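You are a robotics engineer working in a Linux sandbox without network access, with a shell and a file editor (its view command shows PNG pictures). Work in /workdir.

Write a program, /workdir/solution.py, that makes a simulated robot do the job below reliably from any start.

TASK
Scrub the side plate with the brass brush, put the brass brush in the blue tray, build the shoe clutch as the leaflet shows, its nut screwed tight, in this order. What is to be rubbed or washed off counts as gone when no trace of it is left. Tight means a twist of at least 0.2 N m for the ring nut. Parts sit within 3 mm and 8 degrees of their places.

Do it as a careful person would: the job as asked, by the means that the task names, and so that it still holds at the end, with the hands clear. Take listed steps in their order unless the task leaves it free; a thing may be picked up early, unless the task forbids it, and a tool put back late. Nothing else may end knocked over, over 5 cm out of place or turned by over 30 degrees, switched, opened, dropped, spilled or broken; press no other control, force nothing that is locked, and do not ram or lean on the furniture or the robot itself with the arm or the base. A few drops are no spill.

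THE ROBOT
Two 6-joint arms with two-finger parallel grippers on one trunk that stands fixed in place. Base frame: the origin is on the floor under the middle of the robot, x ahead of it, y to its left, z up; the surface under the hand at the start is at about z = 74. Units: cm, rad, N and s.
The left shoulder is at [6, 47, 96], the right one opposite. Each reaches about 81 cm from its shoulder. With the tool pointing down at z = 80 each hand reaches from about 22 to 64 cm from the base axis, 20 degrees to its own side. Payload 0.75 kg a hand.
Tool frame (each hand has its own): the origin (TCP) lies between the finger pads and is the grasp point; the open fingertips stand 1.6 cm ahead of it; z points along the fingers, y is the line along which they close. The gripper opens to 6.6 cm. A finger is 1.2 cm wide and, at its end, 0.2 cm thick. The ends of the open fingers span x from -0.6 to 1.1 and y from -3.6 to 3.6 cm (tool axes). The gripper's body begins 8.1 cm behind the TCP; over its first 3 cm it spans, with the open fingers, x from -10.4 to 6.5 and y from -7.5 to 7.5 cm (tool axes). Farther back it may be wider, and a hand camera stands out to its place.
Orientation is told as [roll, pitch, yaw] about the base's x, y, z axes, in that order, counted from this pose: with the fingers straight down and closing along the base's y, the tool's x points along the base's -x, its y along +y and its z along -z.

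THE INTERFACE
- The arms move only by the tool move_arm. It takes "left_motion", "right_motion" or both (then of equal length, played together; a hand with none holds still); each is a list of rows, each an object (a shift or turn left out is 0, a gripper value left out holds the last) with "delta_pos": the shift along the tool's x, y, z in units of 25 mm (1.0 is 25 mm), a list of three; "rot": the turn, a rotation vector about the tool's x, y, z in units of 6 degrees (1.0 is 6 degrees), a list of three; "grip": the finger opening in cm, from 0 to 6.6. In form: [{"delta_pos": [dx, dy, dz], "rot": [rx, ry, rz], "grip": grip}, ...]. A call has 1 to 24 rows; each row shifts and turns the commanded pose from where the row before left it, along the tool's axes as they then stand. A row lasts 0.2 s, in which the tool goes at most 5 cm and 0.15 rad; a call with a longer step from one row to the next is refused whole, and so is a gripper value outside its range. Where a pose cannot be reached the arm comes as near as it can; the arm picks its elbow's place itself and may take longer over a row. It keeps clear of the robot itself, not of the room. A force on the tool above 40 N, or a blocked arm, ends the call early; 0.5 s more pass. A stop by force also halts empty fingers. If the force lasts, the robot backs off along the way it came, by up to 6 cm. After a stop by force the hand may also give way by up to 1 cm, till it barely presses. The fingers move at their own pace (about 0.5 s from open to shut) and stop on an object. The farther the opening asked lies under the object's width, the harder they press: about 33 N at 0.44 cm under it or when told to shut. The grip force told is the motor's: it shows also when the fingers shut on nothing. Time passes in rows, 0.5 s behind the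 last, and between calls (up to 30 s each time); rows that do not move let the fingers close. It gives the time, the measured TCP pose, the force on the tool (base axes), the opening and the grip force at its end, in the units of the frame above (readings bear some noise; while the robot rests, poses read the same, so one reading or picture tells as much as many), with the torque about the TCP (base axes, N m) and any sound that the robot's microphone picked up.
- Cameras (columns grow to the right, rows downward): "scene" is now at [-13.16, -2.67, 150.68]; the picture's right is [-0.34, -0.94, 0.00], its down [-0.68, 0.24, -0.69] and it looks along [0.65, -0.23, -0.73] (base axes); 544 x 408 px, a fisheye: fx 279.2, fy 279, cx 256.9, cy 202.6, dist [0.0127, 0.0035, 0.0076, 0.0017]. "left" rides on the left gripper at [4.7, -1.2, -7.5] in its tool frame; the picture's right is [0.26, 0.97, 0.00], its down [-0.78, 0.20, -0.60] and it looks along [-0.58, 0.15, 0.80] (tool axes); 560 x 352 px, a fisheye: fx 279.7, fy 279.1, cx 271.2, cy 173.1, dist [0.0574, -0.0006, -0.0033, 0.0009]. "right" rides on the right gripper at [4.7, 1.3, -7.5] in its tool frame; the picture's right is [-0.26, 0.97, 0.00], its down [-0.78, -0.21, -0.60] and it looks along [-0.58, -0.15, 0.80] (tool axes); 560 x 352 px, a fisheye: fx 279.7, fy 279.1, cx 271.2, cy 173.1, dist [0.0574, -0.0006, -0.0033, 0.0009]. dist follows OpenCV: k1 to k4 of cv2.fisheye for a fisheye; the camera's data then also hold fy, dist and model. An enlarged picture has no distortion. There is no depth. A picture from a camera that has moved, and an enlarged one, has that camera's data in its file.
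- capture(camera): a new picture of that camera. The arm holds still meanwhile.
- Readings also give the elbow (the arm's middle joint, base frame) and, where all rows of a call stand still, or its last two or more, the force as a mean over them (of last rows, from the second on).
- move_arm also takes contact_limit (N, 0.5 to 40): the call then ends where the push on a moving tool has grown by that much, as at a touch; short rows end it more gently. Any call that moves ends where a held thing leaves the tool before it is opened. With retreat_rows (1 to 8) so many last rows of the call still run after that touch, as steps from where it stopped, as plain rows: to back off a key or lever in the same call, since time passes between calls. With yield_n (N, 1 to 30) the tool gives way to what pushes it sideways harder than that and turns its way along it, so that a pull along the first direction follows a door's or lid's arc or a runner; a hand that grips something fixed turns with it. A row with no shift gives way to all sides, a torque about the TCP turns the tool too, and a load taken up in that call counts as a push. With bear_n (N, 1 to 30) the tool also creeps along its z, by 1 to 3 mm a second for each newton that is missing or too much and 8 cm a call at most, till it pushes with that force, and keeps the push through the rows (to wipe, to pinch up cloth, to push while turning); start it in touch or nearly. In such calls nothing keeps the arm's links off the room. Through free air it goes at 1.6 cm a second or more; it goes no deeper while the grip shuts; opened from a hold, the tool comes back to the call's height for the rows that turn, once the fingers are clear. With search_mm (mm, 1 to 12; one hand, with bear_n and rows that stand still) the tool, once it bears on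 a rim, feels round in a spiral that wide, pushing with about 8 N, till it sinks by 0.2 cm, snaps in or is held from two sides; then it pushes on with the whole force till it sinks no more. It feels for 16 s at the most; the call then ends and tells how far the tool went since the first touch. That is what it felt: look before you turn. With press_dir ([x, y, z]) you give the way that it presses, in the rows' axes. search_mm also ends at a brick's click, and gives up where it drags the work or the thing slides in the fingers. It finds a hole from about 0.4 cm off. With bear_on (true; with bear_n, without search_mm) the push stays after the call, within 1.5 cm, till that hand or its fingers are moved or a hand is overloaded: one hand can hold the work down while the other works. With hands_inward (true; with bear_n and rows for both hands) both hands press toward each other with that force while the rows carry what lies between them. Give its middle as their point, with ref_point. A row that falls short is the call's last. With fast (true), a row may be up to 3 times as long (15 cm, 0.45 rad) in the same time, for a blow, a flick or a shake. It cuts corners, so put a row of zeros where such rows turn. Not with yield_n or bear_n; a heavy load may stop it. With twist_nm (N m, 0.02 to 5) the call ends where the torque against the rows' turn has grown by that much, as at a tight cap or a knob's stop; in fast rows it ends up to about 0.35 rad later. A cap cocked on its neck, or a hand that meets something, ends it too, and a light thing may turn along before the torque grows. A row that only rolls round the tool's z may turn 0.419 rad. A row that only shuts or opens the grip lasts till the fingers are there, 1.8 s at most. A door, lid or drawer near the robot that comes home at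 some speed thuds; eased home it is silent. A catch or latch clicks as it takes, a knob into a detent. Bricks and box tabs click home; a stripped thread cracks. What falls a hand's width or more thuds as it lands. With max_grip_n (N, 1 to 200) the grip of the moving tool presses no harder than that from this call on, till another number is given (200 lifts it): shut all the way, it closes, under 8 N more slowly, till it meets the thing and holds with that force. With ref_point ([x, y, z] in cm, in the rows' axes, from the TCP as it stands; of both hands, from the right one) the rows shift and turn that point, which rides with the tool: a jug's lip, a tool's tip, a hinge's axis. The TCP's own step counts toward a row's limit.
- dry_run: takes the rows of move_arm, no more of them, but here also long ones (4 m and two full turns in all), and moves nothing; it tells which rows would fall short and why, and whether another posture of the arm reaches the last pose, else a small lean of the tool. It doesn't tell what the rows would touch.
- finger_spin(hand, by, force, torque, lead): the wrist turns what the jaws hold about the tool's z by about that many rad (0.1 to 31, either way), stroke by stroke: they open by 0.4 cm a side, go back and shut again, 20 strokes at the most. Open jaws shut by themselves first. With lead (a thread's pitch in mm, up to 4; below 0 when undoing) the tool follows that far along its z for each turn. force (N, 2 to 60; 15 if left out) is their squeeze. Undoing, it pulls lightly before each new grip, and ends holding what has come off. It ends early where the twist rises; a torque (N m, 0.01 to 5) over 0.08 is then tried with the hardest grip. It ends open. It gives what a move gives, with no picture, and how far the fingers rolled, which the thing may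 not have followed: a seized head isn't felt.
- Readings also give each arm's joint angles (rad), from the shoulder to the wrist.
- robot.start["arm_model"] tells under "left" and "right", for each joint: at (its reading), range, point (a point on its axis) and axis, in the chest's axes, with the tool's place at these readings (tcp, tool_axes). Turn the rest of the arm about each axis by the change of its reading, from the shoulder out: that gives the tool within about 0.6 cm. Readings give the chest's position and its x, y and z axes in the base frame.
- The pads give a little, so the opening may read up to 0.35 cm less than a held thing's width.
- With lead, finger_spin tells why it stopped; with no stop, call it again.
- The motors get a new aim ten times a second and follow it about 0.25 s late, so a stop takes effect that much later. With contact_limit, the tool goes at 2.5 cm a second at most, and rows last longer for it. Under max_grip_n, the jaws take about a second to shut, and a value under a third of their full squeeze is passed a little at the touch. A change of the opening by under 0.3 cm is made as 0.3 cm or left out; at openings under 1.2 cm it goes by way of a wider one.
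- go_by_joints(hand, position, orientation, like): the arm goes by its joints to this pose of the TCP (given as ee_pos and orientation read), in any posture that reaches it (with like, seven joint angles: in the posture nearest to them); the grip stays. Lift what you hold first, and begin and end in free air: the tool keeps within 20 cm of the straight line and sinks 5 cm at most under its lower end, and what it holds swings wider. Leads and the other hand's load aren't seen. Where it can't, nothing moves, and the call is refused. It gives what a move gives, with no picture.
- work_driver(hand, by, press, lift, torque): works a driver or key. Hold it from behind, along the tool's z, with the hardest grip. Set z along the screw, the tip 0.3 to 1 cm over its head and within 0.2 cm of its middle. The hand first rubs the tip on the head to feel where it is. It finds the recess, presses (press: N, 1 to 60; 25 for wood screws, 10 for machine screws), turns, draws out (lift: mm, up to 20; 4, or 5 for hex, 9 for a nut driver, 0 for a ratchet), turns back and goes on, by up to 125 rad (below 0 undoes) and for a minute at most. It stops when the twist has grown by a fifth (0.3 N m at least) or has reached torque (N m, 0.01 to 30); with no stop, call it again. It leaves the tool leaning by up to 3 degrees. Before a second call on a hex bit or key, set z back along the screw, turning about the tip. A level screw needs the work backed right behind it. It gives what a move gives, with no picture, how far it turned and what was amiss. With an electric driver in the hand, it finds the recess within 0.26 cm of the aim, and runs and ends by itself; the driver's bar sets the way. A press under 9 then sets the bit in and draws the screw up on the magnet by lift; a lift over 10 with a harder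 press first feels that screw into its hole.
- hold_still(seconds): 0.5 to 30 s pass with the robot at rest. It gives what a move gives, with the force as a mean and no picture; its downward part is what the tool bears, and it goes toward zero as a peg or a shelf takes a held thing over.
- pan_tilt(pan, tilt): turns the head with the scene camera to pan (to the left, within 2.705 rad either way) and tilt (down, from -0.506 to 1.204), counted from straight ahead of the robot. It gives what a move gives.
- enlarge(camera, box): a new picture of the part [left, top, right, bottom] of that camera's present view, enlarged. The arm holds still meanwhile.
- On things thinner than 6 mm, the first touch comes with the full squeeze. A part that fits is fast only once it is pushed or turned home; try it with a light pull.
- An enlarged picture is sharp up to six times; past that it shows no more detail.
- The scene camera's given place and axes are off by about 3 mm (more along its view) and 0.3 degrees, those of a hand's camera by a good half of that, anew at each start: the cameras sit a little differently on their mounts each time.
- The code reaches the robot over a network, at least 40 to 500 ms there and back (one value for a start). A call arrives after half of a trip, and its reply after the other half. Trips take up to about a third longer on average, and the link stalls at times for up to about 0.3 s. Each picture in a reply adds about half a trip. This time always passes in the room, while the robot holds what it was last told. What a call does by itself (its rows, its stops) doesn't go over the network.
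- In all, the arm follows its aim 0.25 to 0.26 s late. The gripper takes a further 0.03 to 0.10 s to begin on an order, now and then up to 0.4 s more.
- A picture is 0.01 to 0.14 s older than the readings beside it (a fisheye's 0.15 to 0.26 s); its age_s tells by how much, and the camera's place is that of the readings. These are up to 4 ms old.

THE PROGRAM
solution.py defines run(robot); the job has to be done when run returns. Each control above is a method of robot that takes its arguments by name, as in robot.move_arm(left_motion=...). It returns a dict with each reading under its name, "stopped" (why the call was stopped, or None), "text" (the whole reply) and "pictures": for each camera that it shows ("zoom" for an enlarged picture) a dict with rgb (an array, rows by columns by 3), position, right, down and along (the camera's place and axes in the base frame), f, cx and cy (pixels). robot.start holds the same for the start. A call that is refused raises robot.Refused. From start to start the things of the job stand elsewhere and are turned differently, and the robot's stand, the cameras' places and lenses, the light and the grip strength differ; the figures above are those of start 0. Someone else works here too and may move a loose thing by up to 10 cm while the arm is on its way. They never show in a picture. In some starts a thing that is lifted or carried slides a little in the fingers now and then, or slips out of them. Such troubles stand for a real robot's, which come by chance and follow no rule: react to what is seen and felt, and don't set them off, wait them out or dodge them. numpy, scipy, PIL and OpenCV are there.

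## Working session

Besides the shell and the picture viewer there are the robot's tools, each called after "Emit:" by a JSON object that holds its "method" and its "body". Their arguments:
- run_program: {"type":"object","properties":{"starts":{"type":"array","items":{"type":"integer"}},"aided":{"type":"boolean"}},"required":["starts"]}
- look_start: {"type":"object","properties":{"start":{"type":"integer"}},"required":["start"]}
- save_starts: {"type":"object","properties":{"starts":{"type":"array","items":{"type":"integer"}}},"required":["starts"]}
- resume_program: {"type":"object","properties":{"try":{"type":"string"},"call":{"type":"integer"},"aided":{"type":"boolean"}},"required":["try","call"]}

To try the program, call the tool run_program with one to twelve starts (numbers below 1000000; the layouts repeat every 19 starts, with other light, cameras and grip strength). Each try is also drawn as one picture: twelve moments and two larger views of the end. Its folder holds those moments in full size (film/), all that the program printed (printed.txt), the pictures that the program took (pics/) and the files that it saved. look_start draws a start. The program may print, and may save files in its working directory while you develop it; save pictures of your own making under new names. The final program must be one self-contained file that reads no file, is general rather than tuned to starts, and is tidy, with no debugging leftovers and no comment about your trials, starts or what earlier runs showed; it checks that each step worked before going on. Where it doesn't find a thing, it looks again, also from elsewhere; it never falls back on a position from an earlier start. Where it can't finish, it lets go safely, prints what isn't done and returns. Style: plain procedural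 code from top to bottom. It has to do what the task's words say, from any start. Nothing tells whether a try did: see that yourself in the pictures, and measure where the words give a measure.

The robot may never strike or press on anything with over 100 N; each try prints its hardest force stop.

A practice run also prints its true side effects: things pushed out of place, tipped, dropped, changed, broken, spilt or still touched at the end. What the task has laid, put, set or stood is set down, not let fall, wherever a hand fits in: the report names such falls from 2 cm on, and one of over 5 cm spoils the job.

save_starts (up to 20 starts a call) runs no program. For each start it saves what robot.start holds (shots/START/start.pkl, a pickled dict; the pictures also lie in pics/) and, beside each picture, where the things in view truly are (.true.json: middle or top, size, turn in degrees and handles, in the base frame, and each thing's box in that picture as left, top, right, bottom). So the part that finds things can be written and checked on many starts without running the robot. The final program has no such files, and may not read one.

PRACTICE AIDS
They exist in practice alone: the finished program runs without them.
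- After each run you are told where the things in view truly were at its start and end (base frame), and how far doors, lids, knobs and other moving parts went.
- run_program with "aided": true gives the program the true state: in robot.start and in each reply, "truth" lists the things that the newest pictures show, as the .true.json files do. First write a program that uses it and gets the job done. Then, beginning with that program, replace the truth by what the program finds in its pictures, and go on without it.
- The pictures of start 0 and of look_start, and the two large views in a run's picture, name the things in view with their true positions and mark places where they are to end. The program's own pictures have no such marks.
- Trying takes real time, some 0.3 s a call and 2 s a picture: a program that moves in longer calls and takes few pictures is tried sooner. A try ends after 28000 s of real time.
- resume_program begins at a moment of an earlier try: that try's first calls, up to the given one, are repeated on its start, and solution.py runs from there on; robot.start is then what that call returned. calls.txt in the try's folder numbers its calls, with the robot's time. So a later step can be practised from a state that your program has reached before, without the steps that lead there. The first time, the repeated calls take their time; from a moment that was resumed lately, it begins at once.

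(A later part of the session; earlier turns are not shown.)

```bash
cd /workdir && cat src/b_shapes.py src/c_*.py
```

```text
# ---------------------------------------------------------------- the shapes of the things
# An edge is a table of points with their tangents. A solid is an upright ring sector
# (x, y, inner radius, outer radius, first angle, last angle, bottom, top) or a box (low, high).

def arc(centre, radius, first=0, last=360, step=0.2):
    count = max(10, int(radius * rad(last - first) / step))
    a = rad(first + (last - first) * (np.arange(count) + 0.5) / count)
    ring = np.c_[np.cos(a), np.sin(a), 0 * a]
    return np.c_[np.asarray(centre) + radius * ring, np.cross(UP, ring)]


def line(start, end, step=0.2):
    start, end = np.asarray(start, float), np.asarray(end, float)
    count = max(2, int(norm(end - start) / step))
    along = (np.arange(count)[:, None] + 0.5) / count
    return np.c_[start + along * (end - start), np.tile(unit(end - start), (count, 1))]


def rectangle(x0, x1, y0, y1, z, step=0.4):
    corners = [(x0, y0, z), (x1, y0, z), (x1, y1, z), (x0, y1, z)]
    return np.vstack([line(corners[i - 1], corners[i], step) for i in range(4)])


def rod(centre, radius, bottom, top):
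    return (centre[0], centre[1], 0.0, radius, -180, 180, bottom, top)


def shape(name, edges, middle, radius, rings=(), boxes=(), rods=(), period=None):
    """rods are solids whose outlines count as edges; period is the turn that looks the same."""
    rings, skin = list(rings) + list(rods), [np.zeros((0, 6))]
    for x, y, inner, outer, first, last, bottom, top in rings:
        skin += [arc((x, y, z), r, first, last, 0.8) for r in (inner, outer) if r for z in (bottom, top)]
    skin = [np.vstack(skin)[:, :3]] + [list(itertools.product(*zip(*box))) for box in boxes]
    return dict(name=name, edges=np.vstack(edges), middle=np.array(middle, float), radius=radius, rings=rings,
                boxes=list(boxes), rods=list(rods), period=period, skin=np.vstack(skin))


PIN_CIRCLE, PIN_TOP, DISC_TOP, SHAFT_TOP = 3.5, 5.6, 3.3, 9.8
SHOE_HEIGHT, NUT_HEIGHT, DRUM_HEIGHT = 1.5, 1.2, 4.8
O = np.zeros(3)


def holder_shape():
    edges = [rectangle(-6.94, 6.94, -6.94, 6.94, 1.34, 0.7), arc(DISC_TOP * UP, 4.89, step=0.3),
             arc(3.0 * UP, 4.89, step=0.6), arc(3.4 * UP, 1.29), arc(8.04 * UP, 0.84),
             arc(SHAFT_TOP * UP, 0.5)]
    rods = [rod(O, 0.843, 3.4, 8.0), rod(O, 0.585, 8.2, 9.7)]
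    for place in (0, 120, 240):
        for angle, radius, top, tip, bevel in ((0, 0.393, PIN_TOP, 0.267, 0.2), (72, 0.288, 4.6, 0.192, 0.15)):
            foot = polar(PIN_CIRCLE, place + angle)
            edges += [arc(foot + top * UP, tip), arc(foot + DISC_TOP * UP, radius)]
            rods.append(rod(foot, radius, DISC_TOP, top - bevel))
    return shape("holder", edges, (0, 0, 4), 8.0, [rod(O, 4.89, 3.0, DISC_TOP), rod(O, 1.8, 1.4, 3.0)],
                 [((-6.94, -6.94, 0), (6.94, 6.94, 1.34))], rods)


def shoe_shape():
    top, inner, outer = SHOE_HEIGHT, 2.443, 4.602
    edges = [arc(1.4 * UP, 4.895, 8, 88), arc(0.1 * UP, 4.895, 8, 88, 0.4), arc(O, outer, -15, 8, 0.4)]
    for z in (0, top):
        edges += [arc(z * UP, inner, -15, 90, 0.15), arc(polar(PIN_CIRCLE, 0, z), 0.424, step=0.13),
                  arc(polar(PIN_CIRCLE, 72, z), 0.345, step=0.13)]
        edges += [line(polar(inner, a, z), polar(outer, a, z), 0.15) for a in (-15.08, 90)]
    edges += [arc(top * UP, outer, -15, 90)]
    edges += [line(polar(r, a), polar(r, a, top), 0.15) for r in (inner, outer) for a in (-15.08, 90)]
    return shape("shoe", edges, polar(3.3, 38, top / 2), 3.8,
                 [(0, 0, inner, outer, -15.08, 90, 0, top), (0, 0, 4.5, 4.895, 8, 88, 0.1, 1.4)])


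def plate_shape():
    edges = [arc(0.2 * UP, 4.8, step=0.25), arc(O, 4.8, step=0.5), arc(0.2 * UP, 1.87, step=0.15), arc(O, 1.87, step=0.3)]
    edges += [arc(polar(PIN_CIRCLE, a, 0.2), 0.43, step=0.1) for a in (0, 120, 240)]
    rings = [(0, 0, inner, outer, -180, 180, 0, 0.2) for inner, outer in ((1.87, 3.8), (3.2, 4.8))]
    return shape("plate", edges, (0, 0, 0.1), 5.0, rings, period=rad(120))


def drum_shape():
    edges = [arc(2.69 * UP, 5.4, step=0.3), arc(O, 5.4, step=0.3), arc(DRUM_HEIGHT * UP, 0.864, step=0.1)]
    return shape("drum", edges, (0, 0, 2.8), 6.0, rods=[rod(O, 5.4, 0, 2.69), rod(O, 2.0, 2.69, DRUM_HEIGHT)], period=0)


def nut_shape():
    edges = [arc(z * UP, r, step=0.1) for z in (0, NUT_HEIGHT) for r in (1.405, 0.631)]
    return shape("nut", edges, (0, 0, NUT_HEIGHT / 2), 1.9, rods=[rod(O, 1.405, 0, NUT_HEIGHT)], period=0)


def brush_shape():
    outline = [(-8.5, 0.31), (-7, 0.68), (-4, 0.8), (-0.5, 0.6), (1.5, 0.49), (4.2, 0.62), (8.5, 0.66)]
    edges, boxes = [], [((-7.35, -0.73, 2.0), (-0.6, 0.73, 3.13)), ((4.6, -0.5, 0), (8.1, 0.5, 1.33))]
    for (x0, w0), (x1, w1) in zip(outline, outline[1:]):
        boxes.append(((x0, -min(w0, w1), 1.33), (x1, min(w0, w1), 2.03)))
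        for side, z in itertools.product((-1, 1), (1.33,) if -8 < x0 < -1 else (1.33, 2.03)):
            edges.append(line((x0, side * w0, z), (x1, side * w1, z), 0.2))
    for x, width, bottom, top in ((-8.5, 0.31, 1.33, 2.03), (8.5, 0.66, 1.33, 2.03), (-7.42, 0.72, 2.2, 2.95), (-0.56, 0.72, 2.2, 2.95)):
        edges += [line((x, side * width, bottom), (x, side * width, top), 0.12) for side in (-1, 1)]
        edges += [line((x, -width, z), (x, width, z), 0.12) for z in ((bottom, top) if top < 2.5 else (3.13,))]
    edges += [line((-7.1, y, 3.13), (-0.9, y, 3.13), 0.3) for y in (-0.73, 0.73)]
    return shape("brush", edges, (0, 0, 1.9), 9.0, boxes=boxes)


def tray_shape():
    edges = [rectangle(-10.2, 10.2, -3.35, 3.35, z) for z in (0.1, 1.75)] + [rectangle(-9.95, 9.95, -3.1, 3.1, 0.45)]
    boxes = [((-10.2, -3.35, 0), (10.2, 3.35, 0.4))]
    boxes += [((x, -3.35, 0), (x + 0.25, 3.35, 1.75)) for x in (-10.2, 9.95)]
    boxes += [((-10.2, y, 0), (10.2, y + 0.25, 1.75)) for y in (-3.35, 3.1)]
    return shape("tray", edges, (0, 0, 0.9), 11.0, boxes=boxes, period=np.pi)


def board_shape():
    """The board with its brush rest and the plate's posts, on the table."""
    posts = [rod(PLATE_STAND + polar(PIN_CIRCLE, a), 0.7, 0, PLATE_STAND[2]) for a in (-90, 30, 150)]
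    boxes = [((-16, -26, -1.2), (16, 26, 0)), ((-22.5, -70, -9), (60, 70, -1.2)), ((-12.2, 2.5, 0), (-8.8, 4.5, 1.33))]
    return shape("board", [rectangle(-16, 16, -26, 26, 0, 1.0)], O, 99.0, posts, boxes)


def surroundings_shape():
    """Where the leaflet stands behind the board and the basket to its left."""
    return shape("surroundings", [line(O, UP)], O, 99.0, boxes=[((19.5, -70, -2), (60, 70, 27)), ((3, 27.5, -2), (60, 70, 12))])


def finger_shape(opening):
    """The outlines of the finger ends as the hand camera sees them, in the tool's frame."""
    edges = []
    for side in (-1, 1):
        ends = [(-0.205, 0.02, 1.66), (0.757, 0.02, 1.66), (-1.5, 0.37, -2), (0.757, 0.29, 1.66), (1.51, 1.82, -2)]
        a, b, c, d, e = (np.array(ends) + [0, opening / 2, 0]) * [1, side, 1]
        edges += [line(a, b, 0.06)[1:-1], line(a, c, 0.15)[1:], line(d, e, 0.15)[1:]]
    return shape("fingers", edges, UP, 5.0)


def hand_shape(opening):
    """A gripper as an obstacle, in its tool's frame."""
    half = opening / 2
    spans = [(-0.7, 1.1, half + 0.9, 0, 1.66), (-1.8, 1.7, half + 2.1, -3, 0), (-3, 2.5, half + 2.9, -6.3, -3),
             (-3.2, 3, 6.3, -8.1, -6.3), (-3, 3, 7.5, -11, -8.1), (-10.4, 6.5, 2.6, -13, -6.9), (-3.5, 3.5, 4, -22, -11)]
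    return shape("hand", [line(O, UP)], -8 * UP, 16.0, boxes=[((x0, -y, z0), (x1, y, z1)) for x0, x1, y, z0, z1 in spans])


PLATE_STAND = np.array([-9.8, 14.6, 1.4])
HOLDER, SHOE, PLATE, DRUM, NUT = holder_shape(), shoe_shape(), plate_shape(), drum_shape(), nut_shape()
BRUSH, TRAY, BOARD, SURROUNDINGS = brush_shape(), tray_shape(), board_shape(), surroundings_shape()


def clearance(thing, points):
    """The distance of points (in the thing's own frame) from its surface; below zero inside."""
    x, y, z = points[..., 0], points[..., 1], points[..., 2]
    nearest = np.full(x.shape, np.inf)
    for cx, cy, inner, outer, first, last, bottom, top in thing["rings"]:
        r = np.hypot(x - cx, y - cy)
        gap = np.maximum(r - outer, np.maximum(bottom - z, z - top))
        if inner:
            gap = np.maximum(gap, inner - r)
        if last - first < 360:
            beyond = np.abs(wrap(np.arctan2(y - cy, x - cx) - rad(first + last) / 2)) - rad(last - first) / 2
            gap = np.maximum(gap, r * np.sin(np.minimum(beyond, np.pi / 2)))
        nearest = np.minimum(nearest, gap)
    for low, high in thing["boxes"]:
        nearest = np.minimum(nearest, np.maximum(low - points, points - high).max(-1))
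    return nearest


# ---------------------------------------------------------------- fitting shapes to pictures

def camera_pose(picture):
    axes = np.c_[picture["right"], picture["down"], picture["along"]]
    return frame(picture["position"], Rotation.from_matrix(axes).as_matrix())


def seen_from(picture, pose):
    """The same picture with its camera put at another pose."""
    return dict(picture, position=pose[:3, 3], right=pose[:3, 0], down=pose[:3, 1], along=pose[:3, 2])


def project(picture, points):
    d = np.asarray(points, float) - picture["position"]
    x, y, z = d @ picture["right"], d @ picture["down"], d @ picture["along"]
    if picture.get("model") == "fisheye":
        r = np.maximum(np.hypot(x, y), 1e-9)
        t = np.arctan2(r, z)
        scale = t * np.polyval(np.r_[picture["dist"][::-1], 1], t * t) / r
    else:
        scale = 1 / np.maximum(z, 0.5)
    return np.stack([picture["cx"] + picture["f"] * x * scale,
                     picture["cy"] + picture.get("fy", picture["f"]) * y * scale], -1)


def on_plane(picture, pixels, z):
    """The points at height z that pixels of an enlarged picture show."""
    across = (np.asarray(pixels) - [picture["cx"], picture["cy"]]) / picture["f"]
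    rays = across @ np.array([picture["right"], picture["down"]]) + picture["along"]
    return picture["position"] + rays * (z - picture["position"][2]) / rays[..., 2:]


def sample(image, pixels):
    pixels = pixels.astype(np.float32)
    return cv2.remap(image, pixels[..., 0], pixels[..., 1], cv2.INTER_LINEAR, borderMode=cv2.BORDER_REPLICATE)


def smooth(picture, sigma=1.0):
    key = ("smooth", sigma)
    if key not in picture:
        picture[key] = cv2.GaussianBlur(16 * np.sqrt(picture["rgb"].astype(np.float32) + 4), (0, 0), sigma)
    return picture[key]


def edge_maps(picture, blur):
    """For eight directions, how clearly an edge runs near each pixel (0 to 1)."""
    key = ("edges", blur)
    if key not in picture:
        image = smooth(picture, 1.2)
        gx, gy = cv2.Sobel(image, -1, 1, 0) / 8, cv2.Sobel(image, -1, 0, 1) / 8
        xx, xy, yy = (gx * gx).sum(2), (gx * gy).sum(2), (gy * gy).sum(2)
        maps = []
        for a in np.arange(8, dtype=np.float32) * np.float32(np.pi / 8):
            c, s = np.cos(a), np.sin(a)
            across = np.maximum(c * c * xx + 2 * c * s * xy + s * s * yy, 0)
            g = np.maximum(np.sqrt(across) - 1.5 * np.sqrt(np.maximum(xx + yy - across, 0)) - 0.4, 0)
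            maps.append(cv2.GaussianBlur(g / (g + 2.5), (0, 0), blur))
        picture[key] = np.array(maps)
    return picture[key]


RAY_STEPS = np.r_[0.06, 0.11, 0.18, np.arange(0.28, 2, 0.15), np.arange(2.1, 11, 0.3)]


def in_sight(picture, points, things):
    """Which points the camera sees, past the things (shape, pose) and the picture's own mask."""
    pixels = project(picture, points)
    height, width = picture["rgb"].shape[:2]
    seen = (pixels > 3).all(1) & (pixels < [width - 4, height - 4]).all(1)
    if "mask" in picture:
        seen[seen] = picture["mask"][pixels[seen, 1].astype(int), pixels[seen, 0].astype(int)] == 0
    for thing, pose in things:
        own, eye = apply(inverse(pose), points[seen]), apply(inverse(pose), picture["position"])
        rays = (eye - own) / norm(eye - own, axis=1)[:, None]
        path = (own[:, None] + RAY_STEPS[:, None] * rays[:, None]).astype(np.float32)
        seen[seen] = clearance(thing, path).min(1) > -0.015
    return seen


def visible_edges(picture, thing, pose, others=()):
    eye = apply(inverse(pose), picture["position"])
    edges = [thing["edges"]]
    for x, y, _, radius, _, _, bottom, top in thing["rods"]:
        facing = np.degrees(np.arctan2(eye[1] - y, eye[0] - x))
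        spread = np.degrees(np.arccos(min(1, radius / np.hypot(eye[0] - x, eye[1] - y))))
        for foot in (polar(radius, facing + side * spread) + [x, y, 0] for side in (-1, 1)):
            edges.append(line(foot + bottom * UP, foot + top * UP))
    edges = np.vstack(edges)
    return edges[in_sight(picture, apply(pose, edges[:, :3]), [(thing, pose), *others])]


def edge_pixels(picture, edges, pose):
    """Where edge points fall in the picture, and the directions across them."""
    pixels = project(picture, apply(pose, edges[:, :3]))
    along = project(picture, apply(pose, edges[:, :3] + 0.01 * edges[:, 3:])) - pixels
    return pixels, along[:, ::-1] * [-1, 1] / np.maximum(norm(along, axis=1), 1e-9)[:, None]


def best_shift(picture, thing, pose, edges, reach, stride):
    """Slide a pose across the view by up to reach pixels to where its edges match best."""
    maps = edge_maps(picture, max(1.0, 0.8 * stride))
    pixels, across = edge_pixels(picture, edges, pose)
    bins = np.round(np.arctan2(across[:, 1], across[:, 0]) * 8 / np.pi).astype(int) % 8
    steps = np.arange(-(reach // stride), reach // stride + 1).astype(int) * stride
    u = np.clip(np.round(pixels[:, :1]).astype(int) + steps, 0, maps.shape[2] - 1)
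    v = np.clip(np.round(pixels[:, 1:]).astype(int) + steps, 0, maps.shape[1] - 1)
    votes = maps[bins[:, None, None], v[:, :, None], u[:, None, :]].mean(0)
    row, column = np.unravel_index(votes.argmax(), votes.shape)
    depth = (apply(pose, thing["middle"]) - picture["position"]) @ picture["along"]
    shift = (steps[column] * picture["right"] + steps[row] * picture["down"]) * depth / picture["f"]
    return votes.max(), shifted(pose, shift)


def nearest_edges(picture, pixels, across, reach):
    """For each point, how far across its edge the picture's edge lies, and how clear that is."""
    offsets = np.arange(-reach - 1, reach + 1.01, 0.5)
    path = pixels[:, None] + offsets[:, None] * across[:, None]
    along = across[:, None, ::-1] * [-1, 1]
    profile = sum(sample(smooth(picture), path + k * along) for k in (-2, 0, 2)) / 3
    slope = norm(profile[:, 2:] - profile[:, :-2], axis=2)
    before, here, after, offsets = slope[:, :-2], slope[:, 1:-1], slope[:, 2:], offsets[2:-2]
    merit = here / (here + 5) * ((here >= after) & (here > before)) * np.exp(-(offsets / reach) ** 2)
    at = (np.arange(len(pixels)), merit.argmax(1))
    bend = np.minimum(before[at] - 2 * here[at] + after[at], -1e-6)
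    offset = offsets[at[1]] + 0.25 * np.clip((before[at] - after[at]) / bend, -1, 1)
    return offset, here[at] ** 2 / (here[at] ** 2 + 9) * (merit[at] > 0)


def refine(picture, thing, pose, others=(), reaches=(8, 6, 4, 3, 2, 2), slack=(1.0, 0.1), edges=None):
    """Pull a pose onto the picture's edges; slack is how far (cm, rad) it is expected to be off.

    Gives the pose and the share of the visible edge points that lie on an edge of the picture."""
    prior, stiffness = pose, np.repeat(1 / np.array(slack, float), 6 // len(slack)) ** 2
    for step, reach in enumerate(reaches):
        if edges is None or step == len(reaches) // 2:
            edges = visible_edges(picture, thing, pose, others)
        if len(edges) < 20:
            return prior, 0.0
        pixels, across = edge_pixels(picture, edges, pose)
        offset, clear = nearest_edges(picture, pixels, across, reach)
        points, middle = apply(pose, edges[:, :3]), apply(pose, thing["middle"])
        pull = np.stack([((project(picture, points + 0.001 * axis) - pixels) * across).sum(1) / 0.001
                         for axis in np.eye(3)], 1)
        jacobian = np.c_[pull, np.cross(points - middle, pull)]
        drift = np.r_[middle - apply(prior, thing["middle"]), turn_vector(pose @ inverse(prior))]
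        change = np.zeros(6)
        for width in reach * np.array([0.7, 0.4, 0.3, 0.25, 0.25]):
            weight = 0.3 * clear / (1 + ((offset - jacobian @ change) / width) ** 2) ** 2
            change = np.linalg.solve(jacobian.T @ (weight[:, None] * jacobian) + np.diag(stiffness),
                                     jacobian.T @ (weight * offset) - stiffness * drift)
        pose = shifted(turned_about(pose, middle, change[3:]), change[:3])
    return pose, float(np.mean(clear * np.exp(-((offset - jacobian @ change) / 1.2) ** 2)))


def fit(picture, thing, guesses, reach, others=(), slack=(1.0, 0.1), keep=3):
    """The best fit of a shape near any of the guessed poses, up to reach cm across the view."""
    scale = picture["f"] / norm(apply(guesses[0], thing["middle"]) - picture["position"])
    stride = int(np.clip(reach * scale / 12, 2, 5))
    rough = []
    for guess in guesses:
        edges = visible_edges(picture, dict(thing, edges=thing["edges"][::2]), guess, others)
        if len(edges) >= 20:
            rough.append(best_shift(picture, thing, guess, edges, reach * scale, stride))
    rough.sort(key=lambda found: -found[0])
    fine = [refine(picture, thing, pose, others, (3 * stride, 2 * stride, 6, 4, 3, 2, 2), slack)
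            for _, pose in rough[:keep]]
    return max(fine, key=lambda found: found[1], default=(guesses[0], 0.0))
```

```bash
cd /workdir && cat src/d_arm.py src/e_survey.py
```

```text
# ---------------------------------------------------------------- the arms
# An arm has three poses: the one sent, the one read, and the true one. Friction keeps each joint's
# reading within a band around what was sent; the hand camera tells how the true pose lies from it.

SHOULDERS = {"left": np.array([6.0, 47.0, 96.0]), "right": np.array([6.0, -47.0, 96.0])}
UPPER_ARM, FOREARM, WRIST_TO_TCP = 30.594, 30.0, 20.0
JOINT_LOW = np.array([-2.5, -1.0, 0.45, -2.3, 0.25, -3.02])
JOINT_HIGH = np.array([2.5, 1.41, 2.7, 2.3, 2.17, 3.02])
FRICTION_BAND = np.array([5.5, 30, 16, 8, 12, 8]) / 1000
RUN_UP = np.array([8, 14, 10, 18, 14, 18]) / 1000
OPEN = 6.6
arms = {}
world = {}  # name -> (shape, pose) of everything on the bench or in a hand
built = {}  # name -> (shape, pose in the holder's frame) of the parts that are fitted


def other(hand):
    return HANDS[hand == "left"]


def hand_with(name):
    return next((hand for hand in HANDS if arms[hand]["holds"] == name), None)


def joints_for(hand, poses):
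    """The six joint angles for a pose or a stack of poses; the elbow is straight beyond reach."""
    wrist = poses[..., :3, 3] - WRIST_TO_TCP * poses[..., :3, 2] - SHOULDERS[hand]
    x, y, z = np.moveaxis(wrist, -1, 0)
    waist = np.arctan2(y, x)
    elbow = np.arccos(np.clip((x * x + y * y + z * z - UPPER_ARM ** 2 - FOREARM ** 2) / (2 * UPPER_ARM * FOREARM), -1, 1))
    shoulder = np.arctan2(np.hypot(x, y), z) - np.arctan2(FOREARM * np.sin(elbow), UPPER_ARM + FOREARM * np.cos(elbow))
    slope = shoulder + elbow
    along = np.stack([np.sin(slope) * np.cos(waist), np.sin(slope) * np.sin(waist), np.cos(slope)], -1)
    side = np.stack([-np.sin(waist), np.cos(waist), 0 * waist], -1)
    m = np.stack([np.cross(side, along), side, along], -2) @ poses[..., :3, :3]
    return np.stack([waist, shoulder, elbow, np.arctan2(m[..., 1, 2], m[..., 0, 2]),
                     np.arccos(np.clip(m[..., 2, 2], -1, 1)), np.arctan2(m[..., 2, 1], -m[..., 2, 0])], -1)


def pose_for(hand, joints):
    waist, shoulder, elbow, roll, pitch, spin = joints
    upper = rot_z(waist) @ rot_y(shoulder)
    lower = upper @ rot_y(elbow)
    axes = lower @ rot_z(roll) @ rot_y(pitch) @ rot_z(spin)
    return frame(SHOULDERS[hand] + UPPER_ARM * upper[:, 2] + FOREARM * lower[:, 2] + WRIST_TO_TCP * axes[:, 2], axes)


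def as_read(hand, poses):
    """What the arm reads when its tool truly is at these poses."""
    read = np.array(poses)
    read[..., :3, :3] = arms[hand]["twist"].T @ read[..., :3, :3]
    read[..., :3, 3] -= arms[hand]["offset"]
    return read


def as_true(hand, read):
    return frame(read[:3, 3] + arms[hand]["offset"], arms[hand]["twist"] @ read[:3, :3])


def tool_pose(hand):
    return as_true(hand, arms[hand]["read"])


def hand_as_thing(hand):
    return hand_shape(arms[hand]["width"]), tool_pose(hand)


def carry_along(hand):
    name = arms[hand]["holds"]
    if name:
        world[name] = (world[name][0], tool_pose(hand) @ arms[hand]["in_hand"])


def correct_hand(hand, true_pose):
    read = arms[hand]["read"]
    twist = Rotation.from_matrix(true_pose[:3, :3] @ read[:3, :3].T).as_matrix()
    arms[hand].update(offset=true_pose[:3, 3] - read[:3, 3], twist=twist)
    carry_along(hand)


def joint_room(hand, poses):
    """How far (rad) the tightest joint is from its limit at these true poses; below zero beyond it."""
    joints = joints_for(hand, as_read(hand, poses))
    return (np.minimum(joints - JOINT_LOW, JOINT_HIGH - joints) * [1, 2.5, 0.5, 1, 1, 1]).min(-1)


def take_readings(reply):
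    for hand, arm in arms.items():
        axes = Rotation.from_euler("xyz", reply[hand + "_orientation"]).as_matrix() @ TOOL_DOWN
        arm.update(read=frame(reply[hand + "_ee_pos"], axes), width=reply[hand + "_grip_width"])
    return reply


def wake_arms(robot):
    for hand in HANDS:
        arms[hand] = dict(twist=np.eye(3), offset=np.zeros(3), holds=None, faults=0, calibration=0.5,
                          band=FRICTION_BAND, way=np.ones(6), lag=-FRICTION_BAND / 3)
    take_readings(robot.start)
    for hand, arm in arms.items():
        picture = robot.start["pictures"].get(hand) or robot.capture(camera=hand)["pictures"][hand]
        arm.update(sent=arm["read"], lens=picture, mount=inverse(arm["read"]) @ camera_pose(picture))
        calibrate_camera(hand, picture)


def calibrate_camera(hand, picture):
    """Place a hand's camera on its mount by the fingers that it shows."""
    arm = arms[hand]
    pose, quality = refine(picture, finger_shape(arm["width"]), arm["read"], (), (8, 6, 5, 4, 3, 2, 2), (0.3, 0.0003))
    if quality > arm["calibration"]:
        arm.update(mount=inverse(pose) @ camera_pose(picture), calibration=quality)


def between(start, end, share):
    step = turn_vector(inverse(start) @ end)
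    return frame(start[:3, 3] + share * (end[:3, 3] - start[:3, 3]), start[:3, :3] @ turn(share * step))


def rows_between(start, end, stride=4.5, swing=0.14):
    step = inverse(start) @ end
    return int(max(1, np.ceil(norm(step[:3, 3]) / stride), np.ceil(norm(turn_vector(step)) / swing)))


def send(robot, hand, waypoints, **options):
    """Play waypoints (pose, opening or None) as rows. Gives whether all of them were played."""
    arm, rows = arms[hand], []
    last = arm["sent"]
    for pose, opening in waypoints:
        count, start = rows_between(last, pose, 4.9, 0.148), last
        for k in range(1, count + 1):
            here = between(start, pose, k / count)
            step, last = inverse(last) @ here, here
            row = dict(delta_pos=(step[:3, 3] / 2.5).tolist(), rot=(turn_vector(step) / rad(6)).tolist())
            rows.append((row if opening is None else dict(row, grip=float(np.clip(opening, 0, OPEN))), here))
    for part in np.array_split(np.arange(len(rows)), -(-len(rows) // 24)):
        reply = take_readings(robot.move_arm(**{hand + "_motion": [rows[k][0] for k in part]}, **options))
        carry_along(hand)
        arm["stop"] = reply["stopped"] or ("out of reach" if "out of reach" in reply["text"] else "")
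        if arm["stop"]:
            arm["sent"] = arm["read"]
            return False
        arm["sent"] = rows[part[-1]][1]
    return True


def follow(robot, hand, path, opening=None, **options):
    """Lead the tool through true poses, sending each joint ahead by its friction. Gives whether it got there."""
    arm, waypoints = arms[hand], []
    last = joints_for(hand, arm["read"])
    lag = last - joints_for(hand, arm["sent"])
    for joints in joints_for(hand, as_read(hand, np.array(path))):
        moves = np.abs(joints - last) > 0.0004
        way = np.where(moves, np.sign(joints - last), arm["way"])
        arm.update(lag=arm["lag"] - (way != arm["way"]) * way * arm["band"], way=way)
        new_lag = np.where(moves, arm["lag"], lag)
        if not waypoints and np.abs(new_lag - lag).max() > 0.008:
            waypoints.append((pose_for(hand, last - new_lag), opening))
        lag, last = new_lag, np.where(moves, joints, last)
        waypoints.append((pose_for(hand, last - lag), opening))
    return send(robot, hand, waypoints, **options)


def move(robot, hand, path, opening=None):
    """Follow a path through free air, and learn the friction from where the joints come to rest."""
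    arm = arms[hand]
    way, lag, start = arm["way"], arm["lag"], joints_for(hand, arm["read"])
    if not follow(robot, hand, path, opening):
        raise Failed(f"the {hand} arm did not get through: {arm['stop']}")
    end = joints_for(hand, arm["read"])
    arm["lag"] = end - joints_for(hand, arm["sent"])
    turned_back = (way != arm["way"]) & (np.abs(end - start) > 0.001) & (np.abs(end - start).max() < 0.15)
    seen = np.clip(np.abs(arm["lag"] - lag), 0.6 * FRICTION_BAND, 1.5 * FRICTION_BAND)
    arm["band"] = np.where(turned_back, 0.6 * arm["band"] + 0.4 * seen, arm["band"])


def settle(robot, hand, tool, onward=-UP):
    """Come to a pose with each joint turning the way it will go on, so that friction and play repeat."""
    here, further = joints_for(hand, as_read(hand, np.array([tool, shifted(tool, onward)])))
    way = np.where(np.abs(further - here) > 0.003, np.sign(further - here), arms[hand]["way"])
    start = as_true(hand, pose_for(hand, here - way * RUN_UP - 0.3 * (further - here)))
    move(robot, hand, straight(tool_pose(hand), start) + [between(start, tool, share) for share in (0, 0.5, 0.85, 1)])


def set_grip(robot, hand, opening):
    send(robot, hand, [(arms[hand]["sent"], opening)])


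def straight(start, end, stride=1.5):
    """Poses along a straight line, slowing toward its end."""
    count = rows_between(start, end, stride, 0.08)
    return [between(start, end, 1 - (1 - k / count) ** 1.3) for k in range(1, count + 1)]


def by_joints(hand, start, end):
    """Poses along the even turning of all joints, easing out at the end."""
    first, last = joints_for(hand, as_read(hand, np.array([start, end])))
    shares = np.linspace(0, 1, 40)
    poses = [pose_for(hand, first + share * (last - first)) for share in shares]
    steps = [inverse(a) @ b for a, b in zip(poses, poses[1:])]
    rows = np.r_[0, np.cumsum([max(norm(s[:3, 3]) / 4.2, norm(turn_vector(s)) / 0.135, 1e-4) for s in steps])]
    marks = np.linspace(0, rows[-1], int(rows[-1]) + 2)
    marks = np.r_[marks[1:-1], 0.25 * marks[-2] + 0.75 * marks[-1], marks[-1]]
    return [as_true(hand, pose_for(hand, first + share * (last - first))) for share in np.interp(marks, rows, shares)]


def zoom(robot, camera, lens, point, radius):
    """An enlarged picture of what lies within radius of a point; lens is the camera's whole view."""
    height, width = lens["rgb"].shape[:2]
    half = np.clip(radius * lens["f"] / norm(point - lens["position"]), 45, height / 2)
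    u, v = np.clip(project(lens, point), half, [width - half, height - half])
    box = [int(u - half), int(v - half), int(u + half), int(v + half)]
    return seen_from(robot.enlarge(camera=camera, box=box)["pictures"]["zoom"], camera_pose(lens))


def tool_axes(heading, pitch, flipped=False):
    """Fingers down, then swung out along heading by pitch; the camera faces back unless flipped."""
    return rot_z(heading) @ rot_y(-pitch) @ TOOL_DOWN @ rot_z(np.pi * flipped)


def bearing(hand, point):
    return np.arctan2(point[1] - SHOULDERS[hand][1], point[0] - SHOULDERS[hand][0])


def park_pose(hand):
    point = np.array([28.0, 44.0 if hand == "left" else -44.0, 98.0])
    return frame(point, tool_axes(bearing(hand, point), 0))


# ---------------------------------------------------------------- surveying the bench
# A view is a camera that stands still: a function that enlarges a place, and the pictures taken so far.

SHOES = ("shoe 1", "shoe 2", "shoe 3")
LOOSE = {"brush": BRUSH, **dict.fromkeys(SHOES, SHOE), "plate": PLATE, "drum": DRUM, "nut": NUT}
UPRIGHT, OVERTURNED = np.eye(3), rot_x(np.pi)
WAYS_TO_LIE = {
    "shoe": [UPRIGHT, OVERTURNED, rot_x(np.pi / 2) @ rot_z(rad(52)), rot_x(-np.pi / 2) @ rot_z(rad(52))],
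    "nut": [UPRIGHT, rot_x(np.pi / 2)],
    "drum": [UPRIGHT, OVERTURNED],
    "plate": [UPRIGHT],
    "brush": [UPRIGHT, rot_x(np.pi / 2), rot_x(-np.pi / 2), OVERTURNED],
}
PLATE_SEAT, DRUM_SEAT, THREAD_TOP = DISC_TOP + SHOE_HEIGHT, 3.4, 9.2
NUT_SEAT = DRUM_SEAT + DRUM_HEIGHT
head = {}
last_seen = {}


def pose_of(name):
    return world[name][1]


def middle_of(name):
    return apply(pose_of(name), world[name][0]["middle"])


def missing(names):
    return [name for name in names if name not in world and name not in built]


def things_near(point, radius, but=()):
    return [(thing, pose) for name, (thing, pose) in world.items()
            if name not in but and norm(apply(pose, thing["middle"]) - point) < radius + thing["radius"]]


def gap_to(things, points):
    gaps = [clearance(thing, apply(inverse(pose), points)) for thing, pose in things]
    return np.min(gaps, 0) if gaps else np.full(points.shape[:-1], np.inf)


def posed_at(thing, point, axes):
    return frame(point - axes @ thing["middle"], axes)


def on_holder(z, degrees=0.0):
    return pose_of("holder") @ frame(z * UP, rot_z(rad(degrees)))


def seats_for(name):
    """Where a part may go now; nowhere before its turn."""
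    if name in SHOES:
        taken = [yaw_of(seat) for _, seat in built.values()]
        return [on_holder(DISC_TOP, a) for a in (0, 120, 240) if all(abs(wrap(rad(a) - b)) > 1 for b in taken)]
    turn_and_height = {"plate": (3, PLATE_SEAT), "drum": (4, DRUM_SEAT), "nut": (5, THREAD_TOP)}.get(name)
    return [on_holder(turn_and_height[1])] if turn_and_height and turn_and_height[0] == len(built) else []


def assembly_shape():
    """The holder with the parts that are built onto it, as one shape."""
    edges, rings, rods = [HOLDER["edges"]], HOLDER["rings"][:2], list(HOLDER["rods"])
    for part, seat in built.values():
        angle, z = np.degrees(yaw_of(seat)), seat[2, 3]
        edges.append(np.c_[apply(seat, part["edges"][:, :3]), part["edges"][:, 3:] @ seat[:3, :3].T])
        (rods if part["rods"] else rings).extend(tuple(np.add(ring, (0, 0, 0, 0, angle, angle, z, z))) for ring in part["rings"])
    return shape("holder", edges, HOLDER["middle"], HOLDER["radius"], rings, HOLDER["boxes"], rods)


def count_as_built(name, seat):
    world.pop(name, None)
    built[name] = (LOOSE[name], inverse(pose_of("holder")) @ seat)
    world["holder"] = (assembly_shape(), pose_of("holder"))


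def count_as_loose(name):
    part, seat = built.pop(name)
    world.update({"holder": (assembly_shape(), pose_of("holder")), name: (part, pose_of("holder") @ seat)})


def brought_to_rest(thing, pose, direction, supports):
    """Slide a pose along a direction, from well before it, till it touches one of the supports."""
    slides = np.arange(-5, 5, 0.05)
    gaps = gap_to(supports, apply(pose, thing["skin"]) + slides[:, None, None] * direction).min(1)
    return shifted(pose, slides[np.argmax(gaps < 0.02)] * direction) if gaps[0] > 0.02 > gaps.min() else pose


def tints(picture):
    """How much redder and how much bluer than green each pixel is."""
    logs = np.log(cv2.GaussianBlur(picture["rgb"].astype(np.float32), (0, 0), 0.7) + 6)
    return logs[..., 0] - logs[..., 1], logs[..., 2] - logs[..., 1]


def colour_masks(picture):
    red, blue = tints(picture)
    wood = (np.abs(red - 0.18) < 0.12) & (np.abs(blue + 0.28) < 0.11)
    if wood.sum() > 1000:
        red, blue = red - np.median(red[wood]) + 0.18, blue - np.median(blue[wood]) - 0.28
    grey = (red > -0.07) & (red < 0.12) & (np.abs(blue - 0.07) < 0.115)
    return dict(wood=wood, green=(red < -0.08) & (blue < 0), red=(red > 0.5) & (blue > -0.25), grey=grey,
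                blue=(red < -0.35) & (blue > 0.45), orange=(red > 0.45) & (blue < -0.25),
                plate=grey | ((red > -0.07) & (red < 0.25) & (np.abs(blue + 0.02) < 0.15)))


def bench_mask(picture):
    """The pixels that show the board and the table around it, without the leaflet and the basket."""
    pixels = np.dstack(np.meshgrid(*map(np.arange, picture["rgb"].shape[1::-1])))
    x, y, _ = np.moveaxis(apply(inverse(pose_of("board")), on_plane(picture, pixels, BOARD_Z + 1)), -1, 0)
    return (x > -25) & (x < 19.5) & (y > -48) & (y < 44) & ((y < 27.5) | (x < 0)) & (picture.get("mask", 0) == 0)


def patches(picture, mask, z, least):
    """The patches of a mask that cover at least so many cm2 at height z, largest first: (area, points, core)."""
    mask = cv2.morphologyEx(mask.astype(np.uint8), cv2.MORPH_OPEN, np.ones((3, 3)))
    (count, labels), depth, found = cv2.connectedComponents(mask), cv2.distanceTransform(mask, cv2.DIST_L2, 5), []
    for label in range(1, count):
        pixels = np.argwhere(labels == label)[:, ::-1]
        corners = on_plane(picture, pixels.mean(0) + [[0, 0], [1, 0], [0, 1]], z)
        area = len(pixels) * norm(np.cross(corners[1] - corners[0], corners[2] - corners[0]))
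        if area >= least:
            points = on_plane(picture, pixels, z)
            found.append((area, points, points[depth[labels == label].argmax()]))
    return sorted(found, key=lambda patch: -patch[0])


def main_patch(picture, mask, z, least):
    """The points of the largest patch and of those near it, or None."""
    found = [points for _, points, _ in patches(picture, mask, z, least)]
    return np.vstack([points for points in found if norm(points.mean(0) - found[0].mean(0)) < 14]) if found else None


def outline_of(points):
    """The middle of the least rectangle around points, and the direction of its long side."""
    (x, y), (length, width), degrees = cv2.minAreaRect(points[:, :2].astype(np.float32))
    return np.array([x, y, points[0, 2]]), rad(degrees + 90 * (width > length))


def paint_out(mask, picture, thing, pose):
    hull = cv2.convexHull(np.round(project(picture, apply(pose, thing["skin"]))).astype(np.int32))
    painted = cv2.fillConvexPoly(np.zeros(mask.shape, np.uint8), hull, 1)
    return mask & (cv2.dilate(painted, np.ones((5, 5))) == 0)


def head_view(robot):
    return (lambda point, radius: zoom(robot, "scene", head["lens"], point, radius)), []


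def close_up(view, point, radius):
    """An enlarged picture of a place; an earlier one of this view serves if it shows it."""
    enlarge, pictures = view
    for picture in pictures:
        pixel, margin = project(picture, point), radius * picture["f"] / norm(point - picture["position"])
        if (pixel > margin).all() and (pixel < np.array(picture["rgb"].shape[1::-1]) - margin).all():
            return picture
    pictures.append(enlarge(point, radius))
    return pictures[-1]


def fit_standing(picture, thing, point, yaws, z):
    guesses = [frame([point[0], point[1], z], rot_z(yaw)) for yaw in yaws]
    pose, quality = fit(picture, thing, guesses, 2.5, (), (1, 1, 1, 0.01, 0.01, 0.15))
    middle = on_plane(picture, project(picture, apply(pose, thing["middle"])), z + thing["middle"][2])
    return posed_at(thing, middle, rot_z(yaw_of(pose))), quality


def lying_poses(thing, point):
    """Groups of poses in which a loose thing may lie at a point, the likeliest first."""
    tips = [turn(polar(rad(24 if thing is not PLATE else 11), azimuth)) for azimuth in range(0, 360, 60)]
    ways = WAYS_TO_LIE[thing["name"]]
    for some_ways, some_tips in itertools.product((ways[:1], ways[1:]), ([UPRIGHT], tips)):
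        yield [posed_at(thing, point, tip @ rot_z(rad(yaw)) @ way) for way in some_ways for tip in some_tips
               for yaw in range(0, 120 if thing is PLATE else 360, 360 if thing["period"] == 0 and abs(way[2, 2]) > 0.5 else 15)]


def brush_poses(picture, points):
    """Poses that put the ends of the brush on the ends of its patch."""
    centre, yaw = outline_of(points)
    reach = (points - centre) @ polar(1, np.degrees(yaw))
    ends = project(picture, [points[reach < reach.min() + 0.6].mean(0), points[reach > reach.max() - 0.6].mean(0)])
    poses = []
    for rise, (tail, tip) in itertools.product(np.arange(-3.2, 3.3, 0.8), (ends, ends[::-1])):
        tail, tip = on_plane(picture, tail, centre[2] - rise), on_plane(picture, tip, centre[2] + rise)
        axes = rot_z(np.arctan2(*(tip - tail)[1::-1])) @ rot_y(-np.arcsin(unit(tip - tail)[2]))
        misfit = abs(norm(tip - tail) - 16.6) + 0.1 * abs(rise)
        poses += [(misfit, frame((tail + tip) / 2 - 1.7 * (axes @ way)[:, 2], axes @ way)) for way in WAYS_TO_LIE["brush"]]
    return [[pose for _, pose in sorted(poses, key=lambda found: found[0])[:40]]]


def fit_lying(picture, thing, groups, reach, keep):
    """Fit a loose thing from groups of guesses till one fits well, and let it rest on what is under it."""
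    best, near = (None, 0.0), []
    for guesses in groups:
        if guesses and best[1] < 0.72:
            near = things_near(apply(guesses[0], thing["middle"]), thing["radius"] + 3, but=["surroundings", "board"])
            best = max(best, fit(picture, thing, guesses, reach, near, (1.0, 0.3), keep), key=lambda found: found[1])
    if best[0] is None:
        return best
    sight = unit(apply(best[0], thing["middle"]) - picture["position"])
    supports = [(dict(support, rings=[ring for ring in support["rings"] if ring[3] > 1]), pose) for support, pose in near]
    pose = brought_to_rest(thing, best[0], sight, supports + [world["board"]])
    return refine(picture, thing, pose, near, (4, 3, 2, 2), (0.15, 0.3))


def find_fixtures(view, overview):
    """Find the board, the holder and the tray."""
    masks = colour_masks(overview)
    if "board" not in world:
        grid = np.dstack(np.meshgrid(np.arange(10, 90, 0.5), np.arange(-50, 60, 0.5), [BOARD_Z], indexing="ij"))
        wood = sample(masks["wood"] - np.float32(2) * masks["green"], project(overview, grid))
        cover = cv2.boxFilter(wood, -1, (104, 64), borderType=cv2.BORDER_CONSTANT)
        pose, quality = fit_standing(overview, BOARD, grid[cover > cover.max() - 0.003].mean(0), [0], BOARD_Z)
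        if quality < 0.4:
            raise Failed("the board is not clear to see")
        world.update(board=(BOARD, pose), surroundings=(SURROUNDINGS, pose))
    for name, thing, colour in (("holder", assembly_shape(), "red"), ("tray", TRAY, "blue")):
        points = main_patch(overview, masks[colour] & bench_mask(overview), BOARD_Z + 1.3, 12)
        if points is None:
            raise Failed(f"the {name} is not in sight")
        point, yaw = outline_of(points)
        yaws = [yaw] if thing is TRAY else yaw + np.pi / 2 * np.arange(4)
        if name in world:
            yaws = [min(yaws, key=lambda a: abs(wrap(a - yaw_of(pose_of(name)))))]
        picture = close_up(view, point + 2 * UP, 11)
        pose, quality = fit_standing(picture, thing, point, yaws, BOARD_Z)
        if name in world:
            again = fit_standing(picture, thing, pose_of(name)[:3, 3], [yaw_of(pose_of(name))], BOARD_Z)
            pose, quality = max(again, (pose, quality), key=lambda found: found[1])
        if quality < 0.3:
            raise Failed(f"the {name} is not clear to see")
        world[name] = (thing, pose)


def find_on_holder(view, name):
    """Look for a part in its seat, where it counts as built, or stuck on its way there."""
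    thing, picture = LOOSE[name], close_up(view, middle_of("holder"), 9)
    rises = np.arange(-1.2 if thing is NUT else 0, 1.3 if thing is NUT else 5, 0.05)
    for seat in seats_for(name):
        pose, quality = fit(picture, thing, [raised_by(seat, rise) for rise in rises[::6]], 0.3, [world["holder"]], (0.3, 0.05))
        track = project(picture, apply(seat, thing["middle"]) + rises[:, None] * UP)
        off = norm(track - project(picture, apply(pose, thing["middle"])), axis=1) * norm(seat[:3, 3] - picture["position"]) / picture["f"]
        rise = rises[off.argmin()]
        if quality > 0.55 and off.min() < 0.25:
            if rise < (0.45 if thing is NUT else 0.25) and lean_of(pose) < rad(8):
                count_as_built(name, raised_by(seat, min(rise, 0)))
            else:
                world[name] = (thing, posed_at(thing, apply(seat, thing["middle"]) + rise * UP, pose[:3, :3]))
            return


def find_again(view, name):
    """Look for a thing where it was last known to be."""
    thing, pose = LOOSE[name], last_seen[name]
    if norm((pose - pose_of("holder"))[:2, 3]) < 6:
        find_on_holder(view, name)
    if missing([name]):
        pose, quality = fit_lying(close_up(view, apply(pose, thing["middle"]), thing["radius"] + 2), thing, [[pose]], 1.0, 1)
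        if quality > 0.62:
            world[name] = (thing, pose)


def find_at(view, names, seeds):
    """Look for things of one shape at these points."""
    thing, fits = LOOSE[names[0]], []
    for seed in seeds:
        if sum(quality > 0.72 for _, quality in fits) < len(names):
            pose, quality = fit_lying(close_up(view, seed, thing["radius"] + 2), thing, lying_poses(thing, seed), 2.0, 5)
            if quality > 0.55:
                same = [k for k, (found, _) in enumerate(fits) if norm(apply(pose - found, thing["middle"])) < 1.5]
                fits.append(max([(pose, quality)] + [fits.pop(k) for k in same[::-1]], key=lambda found: found[1]))
    for name, (pose, _) in zip(names, sorted(fits, key=lambda found: -found[1])):
        world[name] = (thing, pose)


def find_by_patches(view, overview, mask, names, area):
    """Look for things of one shape, each covering about that area, in the patches of a mask."""
    for thing, pose in things_near(O, np.inf, but=["board", "surroundings", "tray"]):
        mask = paint_out(mask, overview, thing, pose)
    found, seeds = patches(overview, mask, BOARD_Z + LOOSE[names[0]]["middle"][2] - 0.2, 0.3 * area), []
    for size, points, core in sorted(found, key=lambda patch: abs(np.log(patch[0] / area)))[:6]:
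        count, criteria = int(np.clip(round(size / area), 1, 5)), (cv2.TERM_CRITERIA_MAX_ITER, 10, 0)
        centres = cv2.kmeans(points.astype(np.float32), count, None, criteria, 2, cv2.KMEANS_PP_CENTERS)[2].astype(float)
        seeds += list(centres) + [core] * bool(norm(centres - core, axis=1).min() > 1.5)
    find_at(view, names, sorted(seeds, key=lambda seed: seed[0] > pose_of("board")[0, 3] + 17.5))


def find_loose(view, overview):
    """Look for all the things that are missing."""
    for name in missing(last_seen):
        find_again(view, name)
    if missing(["plate"]):
        stand = apply(pose_of("board"), PLATE_STAND)
        pose, quality = fit_standing(close_up(view, stand, 7), PLATE, stand, rad(np.arange(0, 120, 15)), stand[2])
        if quality > 0.45 and norm(pose[:3, 3] - stand) < 0.8:
            world["plate"] = (PLATE, pose)
    masks = {colour: mask & bench_mask(overview) for colour, mask in colour_masks(overview).items()}
    points = main_patch(overview, masks["orange"], BOARD_Z + 1.6, 2)
    if missing(["brush"]) and points is not None:
        pose, quality = fit_lying(close_up(view, outline_of(points)[0], 11), BRUSH, brush_poses(overview, points), 0.6, 16)
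        if quality > 0.4:
            world["brush"] = (BRUSH, pose)
    for names, colour, area in ((["drum"], "grey", 105), (["plate"], "plate", 60), (SHOES, "grey", 16), (["nut"], "grey", 7)):
        if missing(names):
            find_by_patches(view, overview, masks[colour], missing(names), area)


def survey(robot):
    """See from the head where everything is that is not held or built in. The arms must be parked."""
    for name in LOOSE:
        if name in world and not hand_with(name):
            last_seen[name] = world.pop(name)[1]
    view = head_view(robot)
    overview = view[0](np.array([44.0, 0.0, BOARD_Z]), 42)
    find_fixtures(view, overview)
    find_loose(view, overview)
```

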